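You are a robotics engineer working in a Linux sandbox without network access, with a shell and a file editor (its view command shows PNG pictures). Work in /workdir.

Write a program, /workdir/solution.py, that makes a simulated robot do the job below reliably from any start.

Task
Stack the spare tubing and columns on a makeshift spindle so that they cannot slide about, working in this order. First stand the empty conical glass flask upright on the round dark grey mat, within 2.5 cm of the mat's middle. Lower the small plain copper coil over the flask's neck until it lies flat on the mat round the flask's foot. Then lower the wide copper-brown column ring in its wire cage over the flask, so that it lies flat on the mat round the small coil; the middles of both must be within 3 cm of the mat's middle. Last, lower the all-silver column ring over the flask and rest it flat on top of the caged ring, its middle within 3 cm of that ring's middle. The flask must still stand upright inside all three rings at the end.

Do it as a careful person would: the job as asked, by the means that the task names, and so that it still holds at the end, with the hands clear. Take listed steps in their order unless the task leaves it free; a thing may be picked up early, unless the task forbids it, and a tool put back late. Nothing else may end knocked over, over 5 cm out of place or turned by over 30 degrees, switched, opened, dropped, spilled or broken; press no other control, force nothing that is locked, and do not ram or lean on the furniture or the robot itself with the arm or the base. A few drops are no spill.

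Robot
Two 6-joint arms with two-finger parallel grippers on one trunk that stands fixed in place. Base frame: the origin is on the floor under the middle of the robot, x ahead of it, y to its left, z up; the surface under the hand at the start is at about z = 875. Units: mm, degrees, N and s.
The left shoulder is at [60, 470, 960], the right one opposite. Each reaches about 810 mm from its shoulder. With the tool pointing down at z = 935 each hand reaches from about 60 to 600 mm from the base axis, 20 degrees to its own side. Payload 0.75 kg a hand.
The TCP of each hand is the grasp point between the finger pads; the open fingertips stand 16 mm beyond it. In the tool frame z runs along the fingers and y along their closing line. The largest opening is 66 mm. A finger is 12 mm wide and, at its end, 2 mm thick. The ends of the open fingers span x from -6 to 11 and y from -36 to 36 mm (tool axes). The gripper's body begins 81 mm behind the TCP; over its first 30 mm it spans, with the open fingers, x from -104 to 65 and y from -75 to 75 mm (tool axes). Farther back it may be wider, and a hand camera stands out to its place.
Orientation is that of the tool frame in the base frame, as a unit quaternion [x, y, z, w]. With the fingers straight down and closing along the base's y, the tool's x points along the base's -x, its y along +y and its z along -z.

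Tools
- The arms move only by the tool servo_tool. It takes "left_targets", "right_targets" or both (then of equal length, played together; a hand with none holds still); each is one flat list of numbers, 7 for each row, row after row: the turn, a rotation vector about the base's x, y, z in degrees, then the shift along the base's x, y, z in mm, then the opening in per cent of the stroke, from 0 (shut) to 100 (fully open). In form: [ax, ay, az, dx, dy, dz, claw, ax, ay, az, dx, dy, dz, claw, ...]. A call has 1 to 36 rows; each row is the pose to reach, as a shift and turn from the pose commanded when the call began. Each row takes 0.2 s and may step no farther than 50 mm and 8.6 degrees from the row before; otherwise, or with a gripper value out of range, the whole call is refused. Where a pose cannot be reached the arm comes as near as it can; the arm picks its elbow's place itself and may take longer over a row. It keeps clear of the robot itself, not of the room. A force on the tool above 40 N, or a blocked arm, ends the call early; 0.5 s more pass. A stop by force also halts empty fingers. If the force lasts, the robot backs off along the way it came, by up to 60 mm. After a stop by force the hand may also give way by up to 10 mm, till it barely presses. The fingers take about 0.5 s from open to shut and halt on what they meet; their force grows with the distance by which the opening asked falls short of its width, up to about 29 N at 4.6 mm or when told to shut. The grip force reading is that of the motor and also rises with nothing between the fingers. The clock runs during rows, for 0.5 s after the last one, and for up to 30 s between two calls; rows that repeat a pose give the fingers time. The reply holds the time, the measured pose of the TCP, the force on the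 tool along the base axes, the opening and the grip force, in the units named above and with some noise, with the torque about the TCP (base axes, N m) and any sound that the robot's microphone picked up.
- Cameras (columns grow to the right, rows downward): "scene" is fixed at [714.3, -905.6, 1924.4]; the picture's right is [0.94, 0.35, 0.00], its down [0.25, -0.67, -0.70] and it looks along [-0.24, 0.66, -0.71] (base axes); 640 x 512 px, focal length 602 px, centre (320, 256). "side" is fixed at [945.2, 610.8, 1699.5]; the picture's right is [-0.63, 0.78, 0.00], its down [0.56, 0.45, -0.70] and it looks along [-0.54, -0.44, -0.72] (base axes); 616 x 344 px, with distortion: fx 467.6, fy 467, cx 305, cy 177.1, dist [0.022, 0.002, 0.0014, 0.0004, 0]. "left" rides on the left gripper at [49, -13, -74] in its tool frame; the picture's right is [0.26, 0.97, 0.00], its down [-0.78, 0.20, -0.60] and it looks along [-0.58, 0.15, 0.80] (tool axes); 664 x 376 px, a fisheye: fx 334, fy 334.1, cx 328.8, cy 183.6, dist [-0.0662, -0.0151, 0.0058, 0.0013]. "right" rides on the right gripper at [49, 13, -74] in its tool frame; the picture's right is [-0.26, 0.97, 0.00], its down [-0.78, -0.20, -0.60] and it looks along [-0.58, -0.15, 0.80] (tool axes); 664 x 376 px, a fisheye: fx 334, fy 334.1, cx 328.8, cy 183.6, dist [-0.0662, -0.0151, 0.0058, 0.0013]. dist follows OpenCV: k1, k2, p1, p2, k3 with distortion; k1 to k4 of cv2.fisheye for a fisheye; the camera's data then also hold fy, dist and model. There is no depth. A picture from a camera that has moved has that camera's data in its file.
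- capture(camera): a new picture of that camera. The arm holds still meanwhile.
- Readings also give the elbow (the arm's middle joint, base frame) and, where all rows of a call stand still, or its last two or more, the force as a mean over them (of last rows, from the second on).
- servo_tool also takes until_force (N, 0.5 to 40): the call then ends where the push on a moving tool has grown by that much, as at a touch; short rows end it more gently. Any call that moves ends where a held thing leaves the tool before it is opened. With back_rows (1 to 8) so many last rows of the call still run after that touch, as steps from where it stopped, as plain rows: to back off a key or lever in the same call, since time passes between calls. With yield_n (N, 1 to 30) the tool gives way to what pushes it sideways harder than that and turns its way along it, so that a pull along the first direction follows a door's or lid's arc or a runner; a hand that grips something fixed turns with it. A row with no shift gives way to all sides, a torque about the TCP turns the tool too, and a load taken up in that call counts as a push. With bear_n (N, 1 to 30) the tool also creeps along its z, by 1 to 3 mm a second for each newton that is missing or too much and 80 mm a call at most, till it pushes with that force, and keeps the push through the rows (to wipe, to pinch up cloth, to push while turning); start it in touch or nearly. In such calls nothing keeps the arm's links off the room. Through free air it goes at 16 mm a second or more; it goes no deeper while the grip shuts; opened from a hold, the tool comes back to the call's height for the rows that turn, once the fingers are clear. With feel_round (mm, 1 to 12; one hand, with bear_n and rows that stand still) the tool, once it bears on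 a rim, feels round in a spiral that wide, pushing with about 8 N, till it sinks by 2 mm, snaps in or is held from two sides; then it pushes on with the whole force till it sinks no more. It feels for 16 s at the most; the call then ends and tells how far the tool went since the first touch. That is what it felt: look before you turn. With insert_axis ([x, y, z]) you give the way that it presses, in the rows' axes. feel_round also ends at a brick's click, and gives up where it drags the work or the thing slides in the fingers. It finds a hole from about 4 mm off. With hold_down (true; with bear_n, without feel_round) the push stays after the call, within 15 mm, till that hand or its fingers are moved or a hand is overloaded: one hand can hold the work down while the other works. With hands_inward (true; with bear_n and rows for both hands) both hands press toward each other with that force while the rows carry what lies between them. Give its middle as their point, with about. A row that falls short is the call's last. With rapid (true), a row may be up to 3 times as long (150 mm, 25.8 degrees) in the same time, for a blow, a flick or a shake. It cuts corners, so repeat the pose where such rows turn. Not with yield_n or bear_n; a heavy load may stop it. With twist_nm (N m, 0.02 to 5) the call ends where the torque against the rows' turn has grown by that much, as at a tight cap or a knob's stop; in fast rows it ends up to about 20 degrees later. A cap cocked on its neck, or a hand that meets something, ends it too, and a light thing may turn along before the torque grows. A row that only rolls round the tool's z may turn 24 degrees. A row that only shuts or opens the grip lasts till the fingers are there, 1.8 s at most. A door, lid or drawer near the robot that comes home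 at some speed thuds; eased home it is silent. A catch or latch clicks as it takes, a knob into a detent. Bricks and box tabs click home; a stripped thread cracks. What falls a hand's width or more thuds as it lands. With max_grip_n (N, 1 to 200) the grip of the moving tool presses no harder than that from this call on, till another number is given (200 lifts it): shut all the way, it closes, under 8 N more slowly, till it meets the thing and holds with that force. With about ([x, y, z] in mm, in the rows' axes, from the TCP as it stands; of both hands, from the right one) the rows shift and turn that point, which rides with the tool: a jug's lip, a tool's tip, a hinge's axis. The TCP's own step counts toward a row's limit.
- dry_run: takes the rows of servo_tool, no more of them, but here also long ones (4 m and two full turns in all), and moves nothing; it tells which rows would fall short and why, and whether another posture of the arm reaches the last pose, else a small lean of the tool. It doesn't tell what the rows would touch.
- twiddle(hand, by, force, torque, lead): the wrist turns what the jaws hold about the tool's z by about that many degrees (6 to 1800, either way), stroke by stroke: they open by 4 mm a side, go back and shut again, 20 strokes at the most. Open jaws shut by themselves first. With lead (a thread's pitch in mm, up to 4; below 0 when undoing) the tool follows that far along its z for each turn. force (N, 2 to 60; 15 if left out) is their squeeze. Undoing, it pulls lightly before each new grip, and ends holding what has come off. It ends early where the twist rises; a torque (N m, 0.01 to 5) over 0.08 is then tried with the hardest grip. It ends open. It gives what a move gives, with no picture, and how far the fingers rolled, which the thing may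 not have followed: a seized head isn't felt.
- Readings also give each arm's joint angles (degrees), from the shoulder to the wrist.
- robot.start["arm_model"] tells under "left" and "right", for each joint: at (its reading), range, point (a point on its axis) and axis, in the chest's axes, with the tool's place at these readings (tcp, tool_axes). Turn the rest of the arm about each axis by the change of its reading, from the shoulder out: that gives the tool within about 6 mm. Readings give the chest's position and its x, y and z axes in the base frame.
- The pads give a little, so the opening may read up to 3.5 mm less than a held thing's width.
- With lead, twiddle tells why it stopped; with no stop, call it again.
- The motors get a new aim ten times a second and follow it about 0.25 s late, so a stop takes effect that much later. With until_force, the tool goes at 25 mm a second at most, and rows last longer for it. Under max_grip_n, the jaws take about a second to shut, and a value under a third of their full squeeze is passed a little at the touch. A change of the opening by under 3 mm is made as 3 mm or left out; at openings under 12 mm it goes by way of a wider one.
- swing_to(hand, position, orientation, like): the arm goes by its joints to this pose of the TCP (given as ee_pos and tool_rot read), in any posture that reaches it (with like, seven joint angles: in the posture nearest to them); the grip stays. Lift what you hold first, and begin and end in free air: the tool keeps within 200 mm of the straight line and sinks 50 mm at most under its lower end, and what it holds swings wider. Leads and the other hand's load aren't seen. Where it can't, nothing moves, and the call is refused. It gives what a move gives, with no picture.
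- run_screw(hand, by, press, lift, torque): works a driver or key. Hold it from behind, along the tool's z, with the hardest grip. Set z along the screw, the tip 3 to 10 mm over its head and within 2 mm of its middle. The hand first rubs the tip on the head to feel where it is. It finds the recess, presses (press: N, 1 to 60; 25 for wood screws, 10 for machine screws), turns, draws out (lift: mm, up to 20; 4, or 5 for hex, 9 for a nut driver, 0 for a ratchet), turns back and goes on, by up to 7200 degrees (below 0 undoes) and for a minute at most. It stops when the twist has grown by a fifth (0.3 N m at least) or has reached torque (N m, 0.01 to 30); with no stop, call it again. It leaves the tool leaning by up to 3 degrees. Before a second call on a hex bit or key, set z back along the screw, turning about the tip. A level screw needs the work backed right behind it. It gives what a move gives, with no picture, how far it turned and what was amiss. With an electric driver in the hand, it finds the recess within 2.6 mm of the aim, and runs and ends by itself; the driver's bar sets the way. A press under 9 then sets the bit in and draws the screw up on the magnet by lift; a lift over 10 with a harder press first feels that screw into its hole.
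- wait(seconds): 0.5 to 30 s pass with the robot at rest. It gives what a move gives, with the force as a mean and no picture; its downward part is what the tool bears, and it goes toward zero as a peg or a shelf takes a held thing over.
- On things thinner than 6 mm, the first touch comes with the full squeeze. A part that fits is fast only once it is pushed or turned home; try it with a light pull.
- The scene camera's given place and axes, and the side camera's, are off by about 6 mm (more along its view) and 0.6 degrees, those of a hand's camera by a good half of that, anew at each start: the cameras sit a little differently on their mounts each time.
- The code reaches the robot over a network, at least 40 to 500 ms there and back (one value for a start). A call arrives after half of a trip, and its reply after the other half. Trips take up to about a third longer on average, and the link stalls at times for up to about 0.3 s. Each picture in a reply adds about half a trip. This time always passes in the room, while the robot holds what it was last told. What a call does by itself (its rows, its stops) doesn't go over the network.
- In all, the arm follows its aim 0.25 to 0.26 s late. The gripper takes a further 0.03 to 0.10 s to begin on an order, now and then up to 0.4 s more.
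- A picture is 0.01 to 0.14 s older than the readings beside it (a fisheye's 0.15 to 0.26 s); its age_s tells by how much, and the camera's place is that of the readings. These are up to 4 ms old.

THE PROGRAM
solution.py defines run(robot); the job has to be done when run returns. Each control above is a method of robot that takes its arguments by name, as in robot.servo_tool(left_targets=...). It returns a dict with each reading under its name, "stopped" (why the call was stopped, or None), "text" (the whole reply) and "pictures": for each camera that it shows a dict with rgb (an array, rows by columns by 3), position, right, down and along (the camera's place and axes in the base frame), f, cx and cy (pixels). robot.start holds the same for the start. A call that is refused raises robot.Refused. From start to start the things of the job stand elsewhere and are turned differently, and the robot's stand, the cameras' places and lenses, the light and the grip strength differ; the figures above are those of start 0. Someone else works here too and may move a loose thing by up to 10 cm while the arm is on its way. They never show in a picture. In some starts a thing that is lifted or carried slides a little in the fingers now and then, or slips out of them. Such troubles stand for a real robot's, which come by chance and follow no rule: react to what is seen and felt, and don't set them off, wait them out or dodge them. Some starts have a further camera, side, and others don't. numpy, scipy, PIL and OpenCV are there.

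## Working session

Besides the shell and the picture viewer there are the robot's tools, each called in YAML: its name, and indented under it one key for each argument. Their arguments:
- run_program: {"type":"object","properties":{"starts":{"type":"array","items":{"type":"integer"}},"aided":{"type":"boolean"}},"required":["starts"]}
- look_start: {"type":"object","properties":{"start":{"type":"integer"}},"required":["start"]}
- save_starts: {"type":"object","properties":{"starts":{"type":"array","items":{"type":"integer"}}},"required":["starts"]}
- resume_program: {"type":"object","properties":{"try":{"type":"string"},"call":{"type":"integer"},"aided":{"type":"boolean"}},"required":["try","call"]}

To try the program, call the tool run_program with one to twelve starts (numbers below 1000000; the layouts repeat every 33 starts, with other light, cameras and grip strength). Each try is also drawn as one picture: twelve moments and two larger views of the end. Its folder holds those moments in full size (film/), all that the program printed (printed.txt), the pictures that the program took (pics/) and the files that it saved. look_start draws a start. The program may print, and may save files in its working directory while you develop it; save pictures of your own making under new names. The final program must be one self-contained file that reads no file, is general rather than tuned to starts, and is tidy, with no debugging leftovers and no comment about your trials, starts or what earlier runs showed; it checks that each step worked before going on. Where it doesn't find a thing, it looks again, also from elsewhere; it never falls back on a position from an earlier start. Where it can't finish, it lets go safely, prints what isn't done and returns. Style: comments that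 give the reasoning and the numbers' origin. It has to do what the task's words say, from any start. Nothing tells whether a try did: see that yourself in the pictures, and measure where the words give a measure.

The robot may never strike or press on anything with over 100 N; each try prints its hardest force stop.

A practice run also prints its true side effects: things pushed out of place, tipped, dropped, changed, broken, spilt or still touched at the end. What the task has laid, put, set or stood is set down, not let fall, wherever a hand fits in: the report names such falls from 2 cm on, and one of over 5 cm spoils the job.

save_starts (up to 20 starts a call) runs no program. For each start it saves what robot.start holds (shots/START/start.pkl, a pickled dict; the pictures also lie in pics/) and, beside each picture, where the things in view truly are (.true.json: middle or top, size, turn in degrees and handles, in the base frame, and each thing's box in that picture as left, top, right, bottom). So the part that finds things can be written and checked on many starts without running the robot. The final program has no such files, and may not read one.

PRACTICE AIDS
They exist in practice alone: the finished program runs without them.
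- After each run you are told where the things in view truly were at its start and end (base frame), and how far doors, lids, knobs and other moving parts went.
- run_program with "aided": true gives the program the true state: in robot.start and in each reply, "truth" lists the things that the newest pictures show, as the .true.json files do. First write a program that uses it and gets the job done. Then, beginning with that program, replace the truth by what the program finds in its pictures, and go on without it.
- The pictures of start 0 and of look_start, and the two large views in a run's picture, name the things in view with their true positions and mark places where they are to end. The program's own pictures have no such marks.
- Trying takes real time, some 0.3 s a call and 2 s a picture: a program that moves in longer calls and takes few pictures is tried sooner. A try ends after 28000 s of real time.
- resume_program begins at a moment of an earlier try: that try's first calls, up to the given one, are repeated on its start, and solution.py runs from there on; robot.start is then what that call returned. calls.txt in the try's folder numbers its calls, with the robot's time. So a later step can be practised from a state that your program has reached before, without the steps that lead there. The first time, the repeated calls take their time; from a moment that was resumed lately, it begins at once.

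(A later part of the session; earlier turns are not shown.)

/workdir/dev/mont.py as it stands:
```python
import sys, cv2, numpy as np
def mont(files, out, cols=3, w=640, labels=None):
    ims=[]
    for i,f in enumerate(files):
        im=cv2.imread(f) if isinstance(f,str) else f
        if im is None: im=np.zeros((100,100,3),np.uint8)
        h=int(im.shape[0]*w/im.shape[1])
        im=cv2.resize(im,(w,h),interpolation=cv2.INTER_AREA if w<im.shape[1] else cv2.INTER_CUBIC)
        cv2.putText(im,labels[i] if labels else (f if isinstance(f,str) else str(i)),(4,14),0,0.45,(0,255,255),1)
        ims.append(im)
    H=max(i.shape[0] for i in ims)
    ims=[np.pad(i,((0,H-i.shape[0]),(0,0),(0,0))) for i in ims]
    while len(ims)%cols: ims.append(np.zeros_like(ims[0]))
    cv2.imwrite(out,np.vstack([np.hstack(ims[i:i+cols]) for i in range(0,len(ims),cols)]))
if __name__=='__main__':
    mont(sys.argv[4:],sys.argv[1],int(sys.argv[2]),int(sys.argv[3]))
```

```bash
cd /workdir; ls; ls dev runs; cat dev/base.py; cat dev/arm2.py
```

```text
dev
pics
runs
shots
solution.py
start0
dev:
__pycache__
arm2.py
base.py
c1.png
c2.png
c3.png
c4.png
crops.py
f_cage.png
f_coil.png
f_flask.png
f_silver.png
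fit1.pkl
fric.py
grip.py
m1.png
m2.png
mont.py
o1.txt
o2.txt
reach.py
summ.py
t1.py
t2.py
vis.py

runs:
003_start0
004_start0
005_start1
005_start2
006_start1
import pickle, json, glob, numpy as np, cv2
from scipy.spatial.transform import Rotation as Rot
def truth(s):
    T={}
    for f in glob.glob(f'/workdir/shots/{s}/pics/*.true.json'):
        for t in json.load(open(f))['things']:
            T[t['name']]=t
    return T
def start(s): return pickle.load(open(f'/workdir/shots/{s}/start.pkl','rb'))
def loadpic(path):
    d=json.load(open(path[:-4]+'.json')); d['rgb']=cv2.imread(path)[:,:,::-1].copy(); return d
class Cam:
    def __init__(s,p):
        s.p=np.array(p['position'],float)
        M=np.array([p['right'],p['down'],p['along']],float).T
        u,_,vt=np.linalg.svd(M); s.R=u@vt
        s.f=p['f'];s.fy=p.get('fy',s.f);s.cx=p['cx'];s.cy=p['cy'];s.model=p.get('model');s.dist=p.get('dist');s.rgb=p['rgb']
    def pix(s,X):
        x,y,z=X[...,0],X[...,1],X[...,2]
        if s.model=='fisheye':
            r=np.hypot(x,y)+1e-9; t=np.arctan2(r,z); k=s.dist; t2=t*t
            d=t*(1+t2*(k[0]+t2*(k[1]+t2*(k[2]+t2*k[3]))))/r
            a,b=x*d,y*d
        else:
            a,b=x/z,y/z
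            if s.dist is not None:
                k1,k2,p1,p2,k3=s.dist; r2=a*a+b*b; g=1+r2*(k1+r2*(k2+r2*k3))
                a,b=a*g+2*p1*a*b+p2*(r2+2*a*a), b*g+p1*(r2+2*b*b)+2*p2*a*b
        return np.stack([s.f*a+s.cx,s.fy*b+s.cy],-1)
    def proj(s,P): return s.pix((np.asarray(P,float)-s.p)@s.R)
    def ray(s,uv):
        uv=np.asarray(uv,float); a=(uv[...,0]-s.cx)/s.f; b=(uv[...,1]-s.cy)/s.fy
        if s.model=='fisheye':
            d=np.hypot(a,b)+1e-9; t=d.copy(); k=s.dist
            for _ in range(20): t2=t*t; t=d/(1+t2*(k[0]+t2*(k[1]+t2*(k[2]+t2*k[3]))))
            v=np.stack([a/d*np.sin(t),b/d*np.sin(t),np.cos(t)],-1)
        else:
            v=np.stack([a,b,np.ones_like(a)],-1)
            for _ in range(8):
                e=s.pix(v)-uv; v[...,0]-=e[...,0]/s.f; v[...,1]-=e[...,1]/s.fy
            v/=np.linalg.norm(v,axis=-1,keepdims=True)
        return v@s.R.T
    def onplane(s,uv,z):
        d=s.ray(uv); return s.p+d*((z-s.p[2])/d[...,2])[...,None]
def circ(c,r,z,n=90):
    a=np.arange(n)*2*np.pi/n
    return np.stack([c[0]+r*np.cos(a),c[1]+r*np.sin(a),np.full(n,z)],-1)
def toolR(az,lean=0,tilt=0):
    "az: azimuth the D405 side (tool -x) points to; lean: about tool y, fingers toward az; tilt about tool x"
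    R=Rot.from_euler('z',az,degrees=True).as_matrix()@np.diag([-1.,1,-1])
    return R@Rot.from_euler('x',tilt,degrees=True).as_matrix()@Rot.from_euler('y',-lean,degrees=True).as_matrix()
class Arm:
    def __init__(s,robot,side):
        s.r=robot;s.side=side;s.last=robot.start
        s.p=np.array(robot.start[side+'_ee_pos'],float);s.R=Rot.from_quat(robot.start[side+'_tool_rot']).as_matrix();s.claw=100
    def go(s,p=None,R=None,claw=None,step=30,hold=1,**kw):
        p=s.p if p is None else np.array(p,float);R=s.R if R is None else R;claw=s.claw if claw is None else claw
        d=p-s.p; w=Rot.from_matrix(R@s.R.T).as_rotvec(degrees=True)
        n=int(max(1,np.ceil(np.linalg.norm(d)/step),np.ceil(np.linalg.norm(w)/7)))
        n=min(n,36-hold)
        rows=[]
        for i in list(range(1,n+1))+[n]*hold: rows+=list(w*i/n)+list(d*i/n)+[claw]
        s.last=s.r.servo_tool(**{s.side+'_targets':[float(x) for x in rows]},**kw)
        s.p,s.R,s.claw=p,R,claw
        m=np.array(s.last[s.side+'_ee_pos']);Rm=Rot.from_quat(s.last[s.side+'_tool_rot']).as_matrix()
        print(s.side,'cmd',p.round(1),'err',(m-p).round(1),Rot.from_matrix(Rm@R.T).as_rotvec(degrees=True).round(1),'F',s.last[s.side+'_force'],'w',s.last[s.side+'_width'],s.last[s.side+'_grasp_force'],s.last[s.side+'_joint angles'],s.last['stopped'],flush=True)
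        return s.last
class Log:
    def __init__(s,robot): s.r=robot; s.L=[]
    def cap(s,cam,tag,arm=None):
        p=s.r.capture(camera=cam)['pictures'][cam]
        e={'cam':cam,'tag':tag,'pic':p}
        if arm is not None: e['read']={k:v for k,v in arm.last.items() if k not in('pictures','text')}
        s.L.append(e); pickle.dump(s.L,open('log.pkl','wb'))
def Rz(a): c,s=np.cos(a),np.sin(a); return np.array([[c,-s,0],[s,c,0],[0,0,1]])
def Ry(a): c,s=np.cos(a),np.sin(a); return np.array([[c,0,s],[0,1,0],[-s,0,c]])
SH={'left':np.array([60,470,960.]),'right':np.array([60,-470,960.])}
L1,L2,L3=305.8,300.0,199.7
def fk(side,q):
    q=np.radians(q)
    A=Rz(q[0]); b=q[1]+q[2]
    R=A@Ry(b)@Rz(q[3])@Ry(q[4])@Rz(q[5])
    return SH[side]+A@(L1*Ry(q[1]+np.radians(11.2))[:,2]+L2*Ry(b)[:,2])+L3*R[:,2],R
def ik(side,p,R):
    w=p-L3*R[:,2]-SH[side]; az=np.arctan2(w[1],w[0]); r=np.hypot(w[0],w[1]); d=np.linalg.norm(w)
    bend=np.arccos(np.clip((d*d-L1*L1-L2*L2)/(2*L1*L2),-1,1))
    a=np.arctan2(r,w[2])-np.arctan2(L2*np.sin(bend),L1+L2*np.cos(bend))
    M=(Rz(az)@Ry(a+bend)).T@R
    return np.degrees([az,a-np.radians(11.2),bend+np.radians(11.2),np.arctan2(M[1,2],M[0,2]),np.arccos(M[2,2]),np.arctan2(M[2,1],-M[2,0])])
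def readq(side,r):
    q=np.array(r[side+'_joint angles'])[[0,1,3,4,5,6]]
    return q*np.array([-1,1,1,-1,1,-1]) if side=='left' else q
from base import *
import time
np.set_printoptions(suppress=True,linewidth=200,precision=1)
DEAD=np.array([0.1,0.85,0.35,0.1,0.1,0.1])
class Arm2:
    def __init__(s,robot,side):
        s.r=robot;s.side=side;s.claw=100;s.slack=np.zeros(6);s.read(robot.start);s.cp,s.cR=s.p,s.R;s.bias=np.zeros(6)
    def read(s,r):
        s.last=r;s.p=np.array(r[s.side+'_ee_pos']);s.R=Rot.from_quat(r[s.side+'_tool_rot']).as_matrix();s.q=ik(s.side,s.p,s.R)
        s.width=r[s.side+'_width']
    def swing(s,p,R):
        q0=s.q; s.cp,s.cR=np.array(p,float),R
        s.read(s.r.swing_to(hand=s.side,position=[float(x) for x in p],orientation=[float(x) for x in Rot.from_matrix(R).as_quat()]))
        s.slack=np.clip((s.q-q0)/DEAD/2,-1,1);s.bias=ik(s.side,s.cp,s.cR)-s.q-DEAD*s.slack
    def go(s,p=None,R=None,claw=None,step=30,hold=0,**kw):
        p=s.p if p is None else np.array(p,float);R=s.R if R is None else R;claw=s.claw if claw is None else claw
        d=p-s.p; w=Rot.from_matrix(R@s.R.T).as_rotvec()
        n=int(max(1,np.ceil(np.linalg.norm(d)/step),np.ceil(np.degrees(np.linalg.norm(w))/6.5)))
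        rows=[];q=s.q.copy();sl=s.slack.copy();q0=s.q;lag0=ik(s.side,s.cp,s.cR)-s.q;sl0=s.slack.copy()
        for i in list(range(1,n+1))+[n]*hold:
            qd=ik(s.side,s.p+d*i/n,Rot.from_rotvec(w*i/n).as_matrix()@s.R)
            mv=np.abs(qd-q)>0.12
            sl=np.where(mv,np.sign(qd-q),sl);q=np.where(mv,qd,q)
            pc,Rc=fk(s.side,qd+s.bias+DEAD*sl)
            rows+=list(Rot.from_matrix(Rc@s.cR.T).as_rotvec(degrees=True))+list(pc-s.cp)+[claw]
        t=time.time();c0=s.last['clock']
        r=s.r.servo_tool(**{s.side+'_targets':[float(x) for x in rows]},**kw)
        s.read(r);s.cp,s.cR,s.claw=pc,Rc,claw
        lag=ik(s.side,pc,Rc)-s.q
        s.slack=sl;s.bias=lag-DEAD*sl
        print(s.side[0],'to',p,'err',s.p-p,Rot.from_matrix(s.R@R.T).as_rotvec(degrees=True),'bias',s.bias,'F',r[s.side+'_force'],'w',s.width,r[s.side+'_grasp_force'],r['stopped'],f"t {time.time()-t:.1f}/{r['clock']-c0:.1f}",flush=True)
        return r
```

```bash
cd /workdir; cat dev/vis.py; cat dev/t1.py; cat dev/t2.py; cat solution.py
```

```text
import numpy as np, cv2
from scipy.spatial.transform import Rotation as Rot
UP=np.array([0.,0.,1.])
def unit(v): return v/np.linalg.norm(v,axis=-1,keepdims=True)
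def turn(v): return Rot.from_rotvec(v).as_matrix()
def cross_matrix(v): return np.array([[0,-v[2],v[1]],[v[2],0,-v[0]],[-v[1],v[0],0]])

FINGER=np.array([(x,y,z) for z,xs,ys in [(17,(-4,10),(-1,3)),(-25,(-22,20),(2,24)),(-45,(-32,31),(4,31)),(-58,(-32,31),(5,31)),(-75,(-24,24),(6,31))] for x in xs for y in ys],float)
HAND_EYE={'left':np.array([49.,-13,-74]),'right':np.array([49.,13,-74])}

class View:
    def __init__(s,pic,fingers=None):
        s.origin=np.array(pic['position'],float)
        u,_,vt=np.linalg.svd(np.array([pic['right'],pic['down'],pic['along']],float).T); s.axes=u@vt
        s.focal=np.array([pic['f'],pic.get('fy',pic['f'])]); s.middle=np.array([pic['cx'],pic['cy']])
        s.dist=pic.get('dist'); s.fisheye=pic.get('model')=='fisheye'
        s.rgb=pic['rgb']
        rgb=pic['rgb'].astype(np.float32); s.h,s.w=rgb.shape[:2]
        few=rgb[::4,::4].reshape(-1,3); hi,lo=few.max(1),few.min(1)
        dull=few[(lo>20)&(hi<130)&(hi<1.6*lo)]
        tint=np.median(dull/dull.mean(1,keepdims=True),0) if len(dull)>100 else np.ones(3)
        rgb=rgb/tint.astype(np.float32)
        s.chan={'grey':rgb.mean(2),'white':(rgb[...,2]*2+rgb[...,1])/3,'copper':np.maximum(rgb[...,0]-rgb[...,2],0)}
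        s.seen=np.ones((s.h,s.w),np.uint8)
        if s.fisheye:
            v,u=np.mgrid[:s.h,:s.w]; s.seen[np.hypot(u-s.middle[0],v-s.middle[1])>0.985*s.focal[0]]=0
        if fingers is not None:
            t=np.linspace(0,1,6)[:,None,None,None]
            for f in fingers:
                pts=s.project((f[:,None]*t+f[None]*(1-t)).reshape(-1,3))
                cv2.fillConvexPoly(s.seen,cv2.convexHull(pts.astype(np.int32)),0)
        s.seen[:3]=s.seen[-3:]=0; s.seen[:,:3]=s.seen[:,-3:]=0
        s.cache={}
    def project(s,P):
        X=((P-s.origin)@s.axes).astype(np.float32); x,y,z=X[...,0],X[...,1],X[...,2]
        if s.fisheye:
            r=np.hypot(x,y)+1e-6; t=np.arctan2(r,z); t2=np.minimum(t*t,2); k=[float(c) for c in s.dist]
            g=t*(1+t2*(k[0]+t2*(k[1]+t2*(k[2]+t2*k[3]))))/r
            a,b=x*g,y*g
        else:
            z=np.maximum(z,1); a,b=x/z,y/z
            if s.dist is not None:
                k1,k2,p1,p2,k3=[float(c) for c in s.dist]; r2=np.minimum(a*a+b*b,2); g=1+r2*(k1+r2*(k2+r2*k3))
                a,b=a*g+2*p1*a*b+p2*(r2+2*a*a),b*g+p1*(r2+2*b*b)+2*p2*a*b
        return np.stack([a,b],-1)*s.focal.astype(np.float32)+s.middle.astype(np.float32)
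    def response(s,kind,way,size,blur):
        key=(kind,way,size,blur)
        if key in s.cache: return s.cache[key]
        if blur is None:
            n=np.array([np.cos(way*np.pi/8),np.sin(way*np.pi/8)])
            chan,floor,along={'wire':('white',8,1.5),'copper':('copper',8,2.),'step':('grey',3,3.5)}[kind]
            across=max(0.6,0.35*size); along=max(along,across)
            v,u=np.mgrid[-8:9,-8:9]
            def smooth(d):
                k=np.exp(-0.5*(((u*n[0]+v*n[1]-d)/across)**2+((v*n[0]-u*n[1])/along)**2))
                return (k/k.sum()).astype(np.float32)
            img=s.chan[chan]
            if kind=='wire':
                mid=cv2.filter2D(img,-1,smooth(0))
                side=[cv2.warpAffine(mid,np.array([[1,0,d*n[0]],[0,1,d*n[1]]]),(s.w,s.h),borderMode=cv2.BORDER_REPLICATE) for d in(-size,size)]
                r=np.maximum(mid-np.maximum(*side),0)
            else:
                r=cv2.filter2D(img,-1,smooth(size)-smooth(-size))
                r=np.abs(r) if kind=='step' else np.maximum(r,0)
            r=r/(cv2.dilate(r,np.ones((5,5),np.uint8))+floor)
            out=r*s.seen
        else:
            r=s.response(kind,way,size,None)
            wide=cv2.blur(r,(2*int(3*blur+6)+1,)*2)
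            out=((cv2.GaussianBlur(r,(0,0),blur) if blur else r)-wide)*np.float32(np.hypot(1,0.6*blur))*s.seen
        s.cache[key]=out
        return out

SIZES=np.array([1.6,2.6,4.2,6.8])
DIM=dict(cage_in=68.8,cage_out=81.3,cage_lo=1.3,cage_hi=32.7,sil_r=78.,sil_lo=5.,sil_p=6.,coil_in=48.4,coil_out=54.7,coil_h=15.5,coil_w=1.6,foot_r=30.,foot_z=1.3,lip_r=14.,lip_z=104.5,mat_a=101.,mat_b=110.)
def hoop(r,z,n,ry=None,start=0.):
    a=start+np.arange(n)*2*np.pi/n; ry=ry or r
    return np.stack([r*np.cos(a),ry*np.sin(a),z+0*a],1),unit(np.stack([-r*np.sin(a),ry*np.cos(a),0*a],1))
def outline(name,eye,D=DIM):
    """list of (kind, points, tangents, wire radius, weight); eye in the thing's frame"""
    def facing(P,T):
        n=unit(np.cross(T,P-eye)); return n*np.sign(np.sum(n*np.cross(T,UP),1)+1e-9)[:,None]
    def rim(rs,zs,wire,n,side):
        C=np.array([hoop(r,z,n)[0] for r in rs for z in zs]); T=hoop(1,0,n)[1]
        N=unit(np.cross(T,C.mean(0)-eye))*(1 if eye[2]<0 else -1)*side
        return C[np.argmax(np.sum(C*N,2),0),np.arange(n)]+wire*N,T*side
    if name=='flask':
        return [('wire',*hoop(D['foot_r'],D['foot_z'],40),1.2,1.),('wire',*hoop(D['lip_r'],D['lip_z'],28),1.3,1.)]
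    if name=='mat':
        return [('step',*hoop(D['mat_a'],2.,120,D['mat_b']),0,1.)]
    if name=='coil':
        w=D['coil_w'];a=((D['coil_in']+w,D['coil_out']-w),(w,D['coil_h']-w),w,48)
        return [('copper',*rim(*a,1),0,1.),('copper',*rim(*a,-1),0,0.6)]
    if name=='cage':
        rs=(D['cage_in'],D['cage_out']);o=[('wire',*hoop(r,D['cage_hi'],48),1.2,1.) for r in rs]
        for r,side in zip(rs,(-1,1)):
            P,T=hoop(r,D['cage_lo'],48); k=side*np.sum(unit(eye-P)*np.cross(T,UP),1)>0.15
            o.append(('wire',P[k],T[k],1.2,0.6))
        a=((D.get('cu_in',69.),D.get('cu_out',78.)),(D.get('cu_lo',5.),D.get('cu_hi',29.)),0,32)
        return o+[('copper',*rim(*a,1),0,0.5),('copper',*rim(*a,-1),0,0.5)]
    if name=='silver':
        o=[]
        for k in range(4):
            o.append(('wire',*hoop(D['sil_r'],D['sil_lo']+D['sil_p']*(k+np.arange(40)/40),40),1.6,1.))
        return o

class Probes:
    def __init__(s,view,name,c,R,D=DIM):
        s.view=view;pts=[];keys=[];wts=[]
        for kind,P,T,wire,wt in outline(name,(view.origin-c)@R,D):
            if not len(P): continue
            W=c+P@R.T; d=view.project(W+T@R.T)-view.project(W-T@R.T)
            way=np.round(np.arctan2(-d[:,0],d[:,1])*8/np.pi).astype(int)%(16 if kind=='copper' else 8)
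            half=wire*view.focal[0]/np.linalg.norm(W-view.origin,axis=1)
            size=SIZES[np.argmin(np.abs(np.log(SIZES[:,None]/(1.1*half+1.0))),0)] if wire else np.full(len(P),1.)
            pts.append(P);keys+=[(kind,int(w),float(z)) for w,z in zip(way,size)];wts+=[wt]*len(P)
        s.pts=np.vstack(pts);s.wts=np.array(wts,np.float32)
        s.groups={k:[i for i,j in enumerate(keys) if j==k] for k in set(keys)}
    def values(s,px,blur):
        out=np.zeros(px.shape[:2],np.float32)
        for k,i in s.groups.items():
            out[:,i]=cv2.remap(s.view.response(*k,blur),np.ascontiguousarray(px[:,i]),None,cv2.INTER_LINEAR)
        return out
    def score(s,c,R,blur):
        px=s.view.project(c[:,None]+s.pts@R.transpose(0,2,1))
        return s.values(px,blur)@s.wts/s.wts.sum()
    def seen(s,c,R):
        px=s.view.project(c+s.pts@R.T)
        return float(cv2.remap(s.view.seen,px[None],None,cv2.INTER_NEAREST)[0]@s.wts/s.wts.sum())

def spread(view,c,aim=0.,shift=1.,slide=0.,tilt=0.,yaw=0.):
    A=np.zeros((6,11)); A[:3,:3]=-cross_matrix(c-view.origin)*np.radians(aim); A[3:5,:2]=np.eye(2)*np.radians(aim)
    A[:3,3:6]=np.eye(3)*shift; A[:2,6:8]=np.eye(2)*slide; A[3:,8:]=np.diag(np.radians([tilt+0.01,tilt+0.01,yaw+0.01]))
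    return np.linalg.cholesky(A@A.T)
def fit(view,name,c,R,L,blurs=(8,4,2,1,0),D=DIM,n=300,seed=0):
    rng=np.random.default_rng(seed)
    def pose(z):
        x=z@L.T
        return c+x[:,:3],turn(x[:,3:]*[1,1,0])@R@turn(x[:,3:]*[0,0,1])
    mean,cov=np.zeros(6),np.eye(6)
    for blur in blurs:
        cs,Rs=pose(mean[None]);pr=Probes(view,name,cs[0],Rs[0],D)
        for it in range(5):
            z=rng.multivariate_normal(mean,cov,n*(4 if blur==blurs[0] and it==0 else 1)); z[0]=mean
            sc=pr.score(*pose(z),blur)-0.002*np.sum(np.minimum(z*z,100),1)
            best=z[np.argsort(-sc)[:n//10]]
            d=best-mean; mean=best.mean(0); cov=0.35*cov+0.65*(0.5*d.T@d/len(d)+0.5*np.cov(best.T))*1.3
    cs,Rs=pose(mean[None]);pr=Probes(view,name,cs[0],Rs[0],D)
    return cs[0],Rs[0],float(pr.score(cs,Rs,0)[0]),pr.seen(cs[0],Rs[0])
def draw(view,name,c,R,im=None,S=2,col=None,D=DIM):
    if im is None:
        im=cv2.resize(view.rgb[:,:,::-1],None,fx=S,fy=S,interpolation=cv2.INTER_CUBIC)
        ct,_=cv2.findContours(view.seen,cv2.RETR_LIST,cv2.CHAIN_APPROX_NONE); cv2.drawContours(im,[k*S for k in ct],-1,(255,0,0),1)
    for kind,P,T,wire,wt in outline(name,(view.origin-c)@R,D):
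        for u in view.project(c+P@R.T):
            if np.abs(u).max()<3000: cv2.circle(im,tuple(((u+0.5)*S*4-2).astype(int).tolist()),5,col or {'wire':(0,255,0),'copper':(255,255,0),'step':(255,0,255)}[kind],-1,cv2.LINE_AA,2)
    return im
import sys,time; sys.path.insert(0,'dev')
from base import *
from vis import *
from mont import mont
np.set_printoptions(suppress=True,linewidth=200,precision=1)
NM={'flask':'conical flask','mat':'mouse mat','coil':'tubing coil','cage':'capillary column','silver':'packed column'}
CAMAX={'left':np.array([[0.26,0.97,0],[-0.78,0.2,-0.6],[-0.58,0.15,0.8]]).T,'right':np.array([[-0.26,0.97,0],[-0.78,-0.2,-0.6],[-0.58,-0.15,0.8]]).T}
def handview(pic,side,width):
    v=View(pic);u,_,vt=np.linalg.svd(CAMAX[side]);Rt=v.axes@(u@vt).T;p=v.origin-Rt@HAND_EYE[side]
    F=[p+((FINGER+[0,width/2,0])*[1,sg,1])@Rt.T for sg in(1,-1)]
    v=View(pic,F);v.tool=(p,Rt);return v
def data():
  for run,s in (('004_start0',0),('006_start1',1)):
    T=truth(s)
    for e in pickle.load(open(f'runs/{run}/log.pkl','rb')):
        if e['cam'] not in('left','right'): continue
        nm=[k for k,v in NM.items() if e['tag']==k or e['tag'].startswith(v)]
        if not nm: continue
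        nm=nm[0];v=handview(e['pic'],e['cam'],e['read'][e['cam']+'_width'])
        t=T[NM[nm]]
        for tt in e['read'].get('truth',[]):
            if tt['name']==NM[nm]: t=tt
        c=np.array(t['centre']);c[2]-=t['size'][2]/2
        yield e,nm,v,c,t
if __name__=='__main__':
  ims=[];out=[]
  for e,nm,v,c,t in data():
    t0=time.time()
    r=max((fit(v,nm,c,Rz(y),spread(v,c,aim=3,shift=4,yaw=60 if nm=='silver' else 0),seed=k) for k,y in enumerate((0,2,4))),key=lambda r:r[2])
    cc,R,sc,seen=r
    print(e['cam'],e['tag'].ljust(24),'dc',cc-c,'tilt',np.degrees(np.cross(UP,R[:,2]))[:2],'intool',np.degrees(np.cross(UP,R[:,2]))@v.tool[1],f'sc {sc:.2f} seen {seen:.2f} t {time.time()-t0:.1f}',np.degrees(np.arctan2(R[1,0],R[0,0])).round()-t['yaw'] if nm=='silver' else '')
    ims.append(draw(v,nm,cc,R)); out.append((cc,R))
  pickle.dump(out,open('dev/fit1.pkl','wb'))
  mont(ims[:15],'dev/m1.png',3,664);mont(ims[15:],'dev/m2.png',4,500)
import sys,time; sys.path.insert(0,'dev')
from t1 import *
from scipy.optimize import minimize
name=sys.argv[1]
keys={'cage':['cage_in','cage_lo','cu_in','cu_out','cu_lo','cu_hi'],'coil':['coil_in','coil_h','coil_w'],'silver':['sil_p'],'flask':['lip_r','lip_z']}[name]
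D=dict(DIM,cu_in=71.,cu_out=79.,cu_lo=5.,cu_hi=29.)
items=[]
for e,nm,v,c,t in data():
    if nm!=name: continue
    r=max((fit(v,nm,c,Rz(y),spread(v,c,aim=3,shift=4,yaw=60 if nm=='silver' else 0),seed=k,D=D) for k,y in enumerate((0,2,4))),key=lambda r:r[2])
    items.append([v,r[0],r[1],c,e,t])
def refit(D,keep=False):
    tot=0
    for it in items:
        v,c,R=it[:3]
        r=fit(v,name,c,R,spread(v,c,aim=0.5,shift=1.5,tilt=1,yaw=20 if name=='silver' else 0),blurs=(1,0),D=D,n=200)
        tot+=r[2]/r[3]
        if keep:
            it[1],it[2]=r[:2]
    return tot/len(items)
best=refit(D,True)
for step in (1,0.5,0.25):
  for k in keys:
    for sg in(1,-1):
        while True:
            D2=dict(D);D2[k]+=sg*step*(0.5 if k=='sil_p' else 1);sc=refit(D2)
            if sc>best+0.0005: D=D2;best=sc;refit(D,True)
            else: break
  print(name,round(best,3),{k:D[k] for k in keys},flush=True)
ims=[]
for v,cc,R,c,e,t in items:
    pr=Probes(v,name,cc,R,D)
    print(e['cam'],e['tag'].ljust(24),'dc',cc-c,'intool',np.degrees(np.cross(UP,R[:,2]))@v.tool[1],'sc %.2f'%(pr.score(cc[None],R[None],0)[0]/pr.seen(cc,R)),(np.degrees(np.arctan2(R[1,0],R[0,0])).round()-t['yaw'])%360 if name=='silver' else '')
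    ims.append(draw(v,name,cc,R,D=D))
mont(ims[2:6],f'dev/f_{name}.png',2,1000)
import sys; sys.path.insert(0,'/workdir/dev')
from arm2 import *
def run(robot):
    T={t['name']:t for t in robot.start['truth']}
    L=Arm2(robot,'left');R=Arm2(robot,'right');g=Log(robot)
    def show(A,n):
        for t in A.last['truth']:
            if t['name']==n: print('   ',t,'in tool',(np.array(t['centre'])-A.p)@A.R)
    R.swing([330,-300,1080],toolR(60));L.swing([380,400,1080],toolR(-30))
    for A,n,rad,ztip,az,lean,tilt in [(L,'capillary column',74,14,-90,0,0),(L,'tubing coil',52,6,-110,0,0),(R,'packed column',79,12,90,0,0)]:
        c=np.array(T[n]['centre']);Q=toolR(az,lean,tilt);sg=1 if A is L else -1
        p=c-sg*rad*toolR(az)[:,1];p[2]=875+ztip+16
        A.go(p+[0,0,130],Q,claw=60);A.go(p+[0,0,50],Q);A.go(p+[0,0,50],Q);g.cap(A.side,n+' hover',A)
        A.go(p,Q,step=15);A.go(p,Q);g.cap(A.side,n+' at',A);show(A,n)
        A.go(claw=0,hold=3);g.cap(A.side,n+' shut',A);show(A,n)
        A.go(p+[0,0,40],Q,step=15);g.cap(A.side,n+' up',A);g.cap('side',n+' up',A);show(A,n)
        A.go(p+[0,0,130],Q,step=25);g.cap(A.side,n+' up2',A);show(A,n)
        A.go(p+[0,0,15],Q,step=25);show(A,n)
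        for k in (8,4,0,-4):
            A.go(p+[0,0,k],Q,step=25);show(A,n)
        A.go(claw=45,hold=2);show(A,n)
        A.go(p+[0,0,170],Q)
    n='conical flask';c=np.array(T[n]['centre']);Q=toolR(-30,10);A=L
    p=c.copy();p[2]=875+106-14
    A.go(p+[0,0,90],Q,claw=90);A.go(p+[0,0,45],Q);g.cap(A.side,n+' hover',A)
    A.go(p,Q,step=15);A.go(p,Q);g.cap(A.side,n+' at',A);show(A,n)
    A.go(claw=0,hold=3,max_grip_n=15);g.cap(A.side,n+' shut',A);show(A,n)
    A.go(p+[0,0,30],Q,step=15);g.cap(A.side,n+' up',A);g.cap('side',n+' up',A);show(A,n)
    A.go(p+[0,0,-10],Q,step=5,until_force=4);show(A,n);print(A.last['text'])
    A.go(claw=90,hold=2);show(A,n)
    A.go(p+[0,0,80],Q)
```

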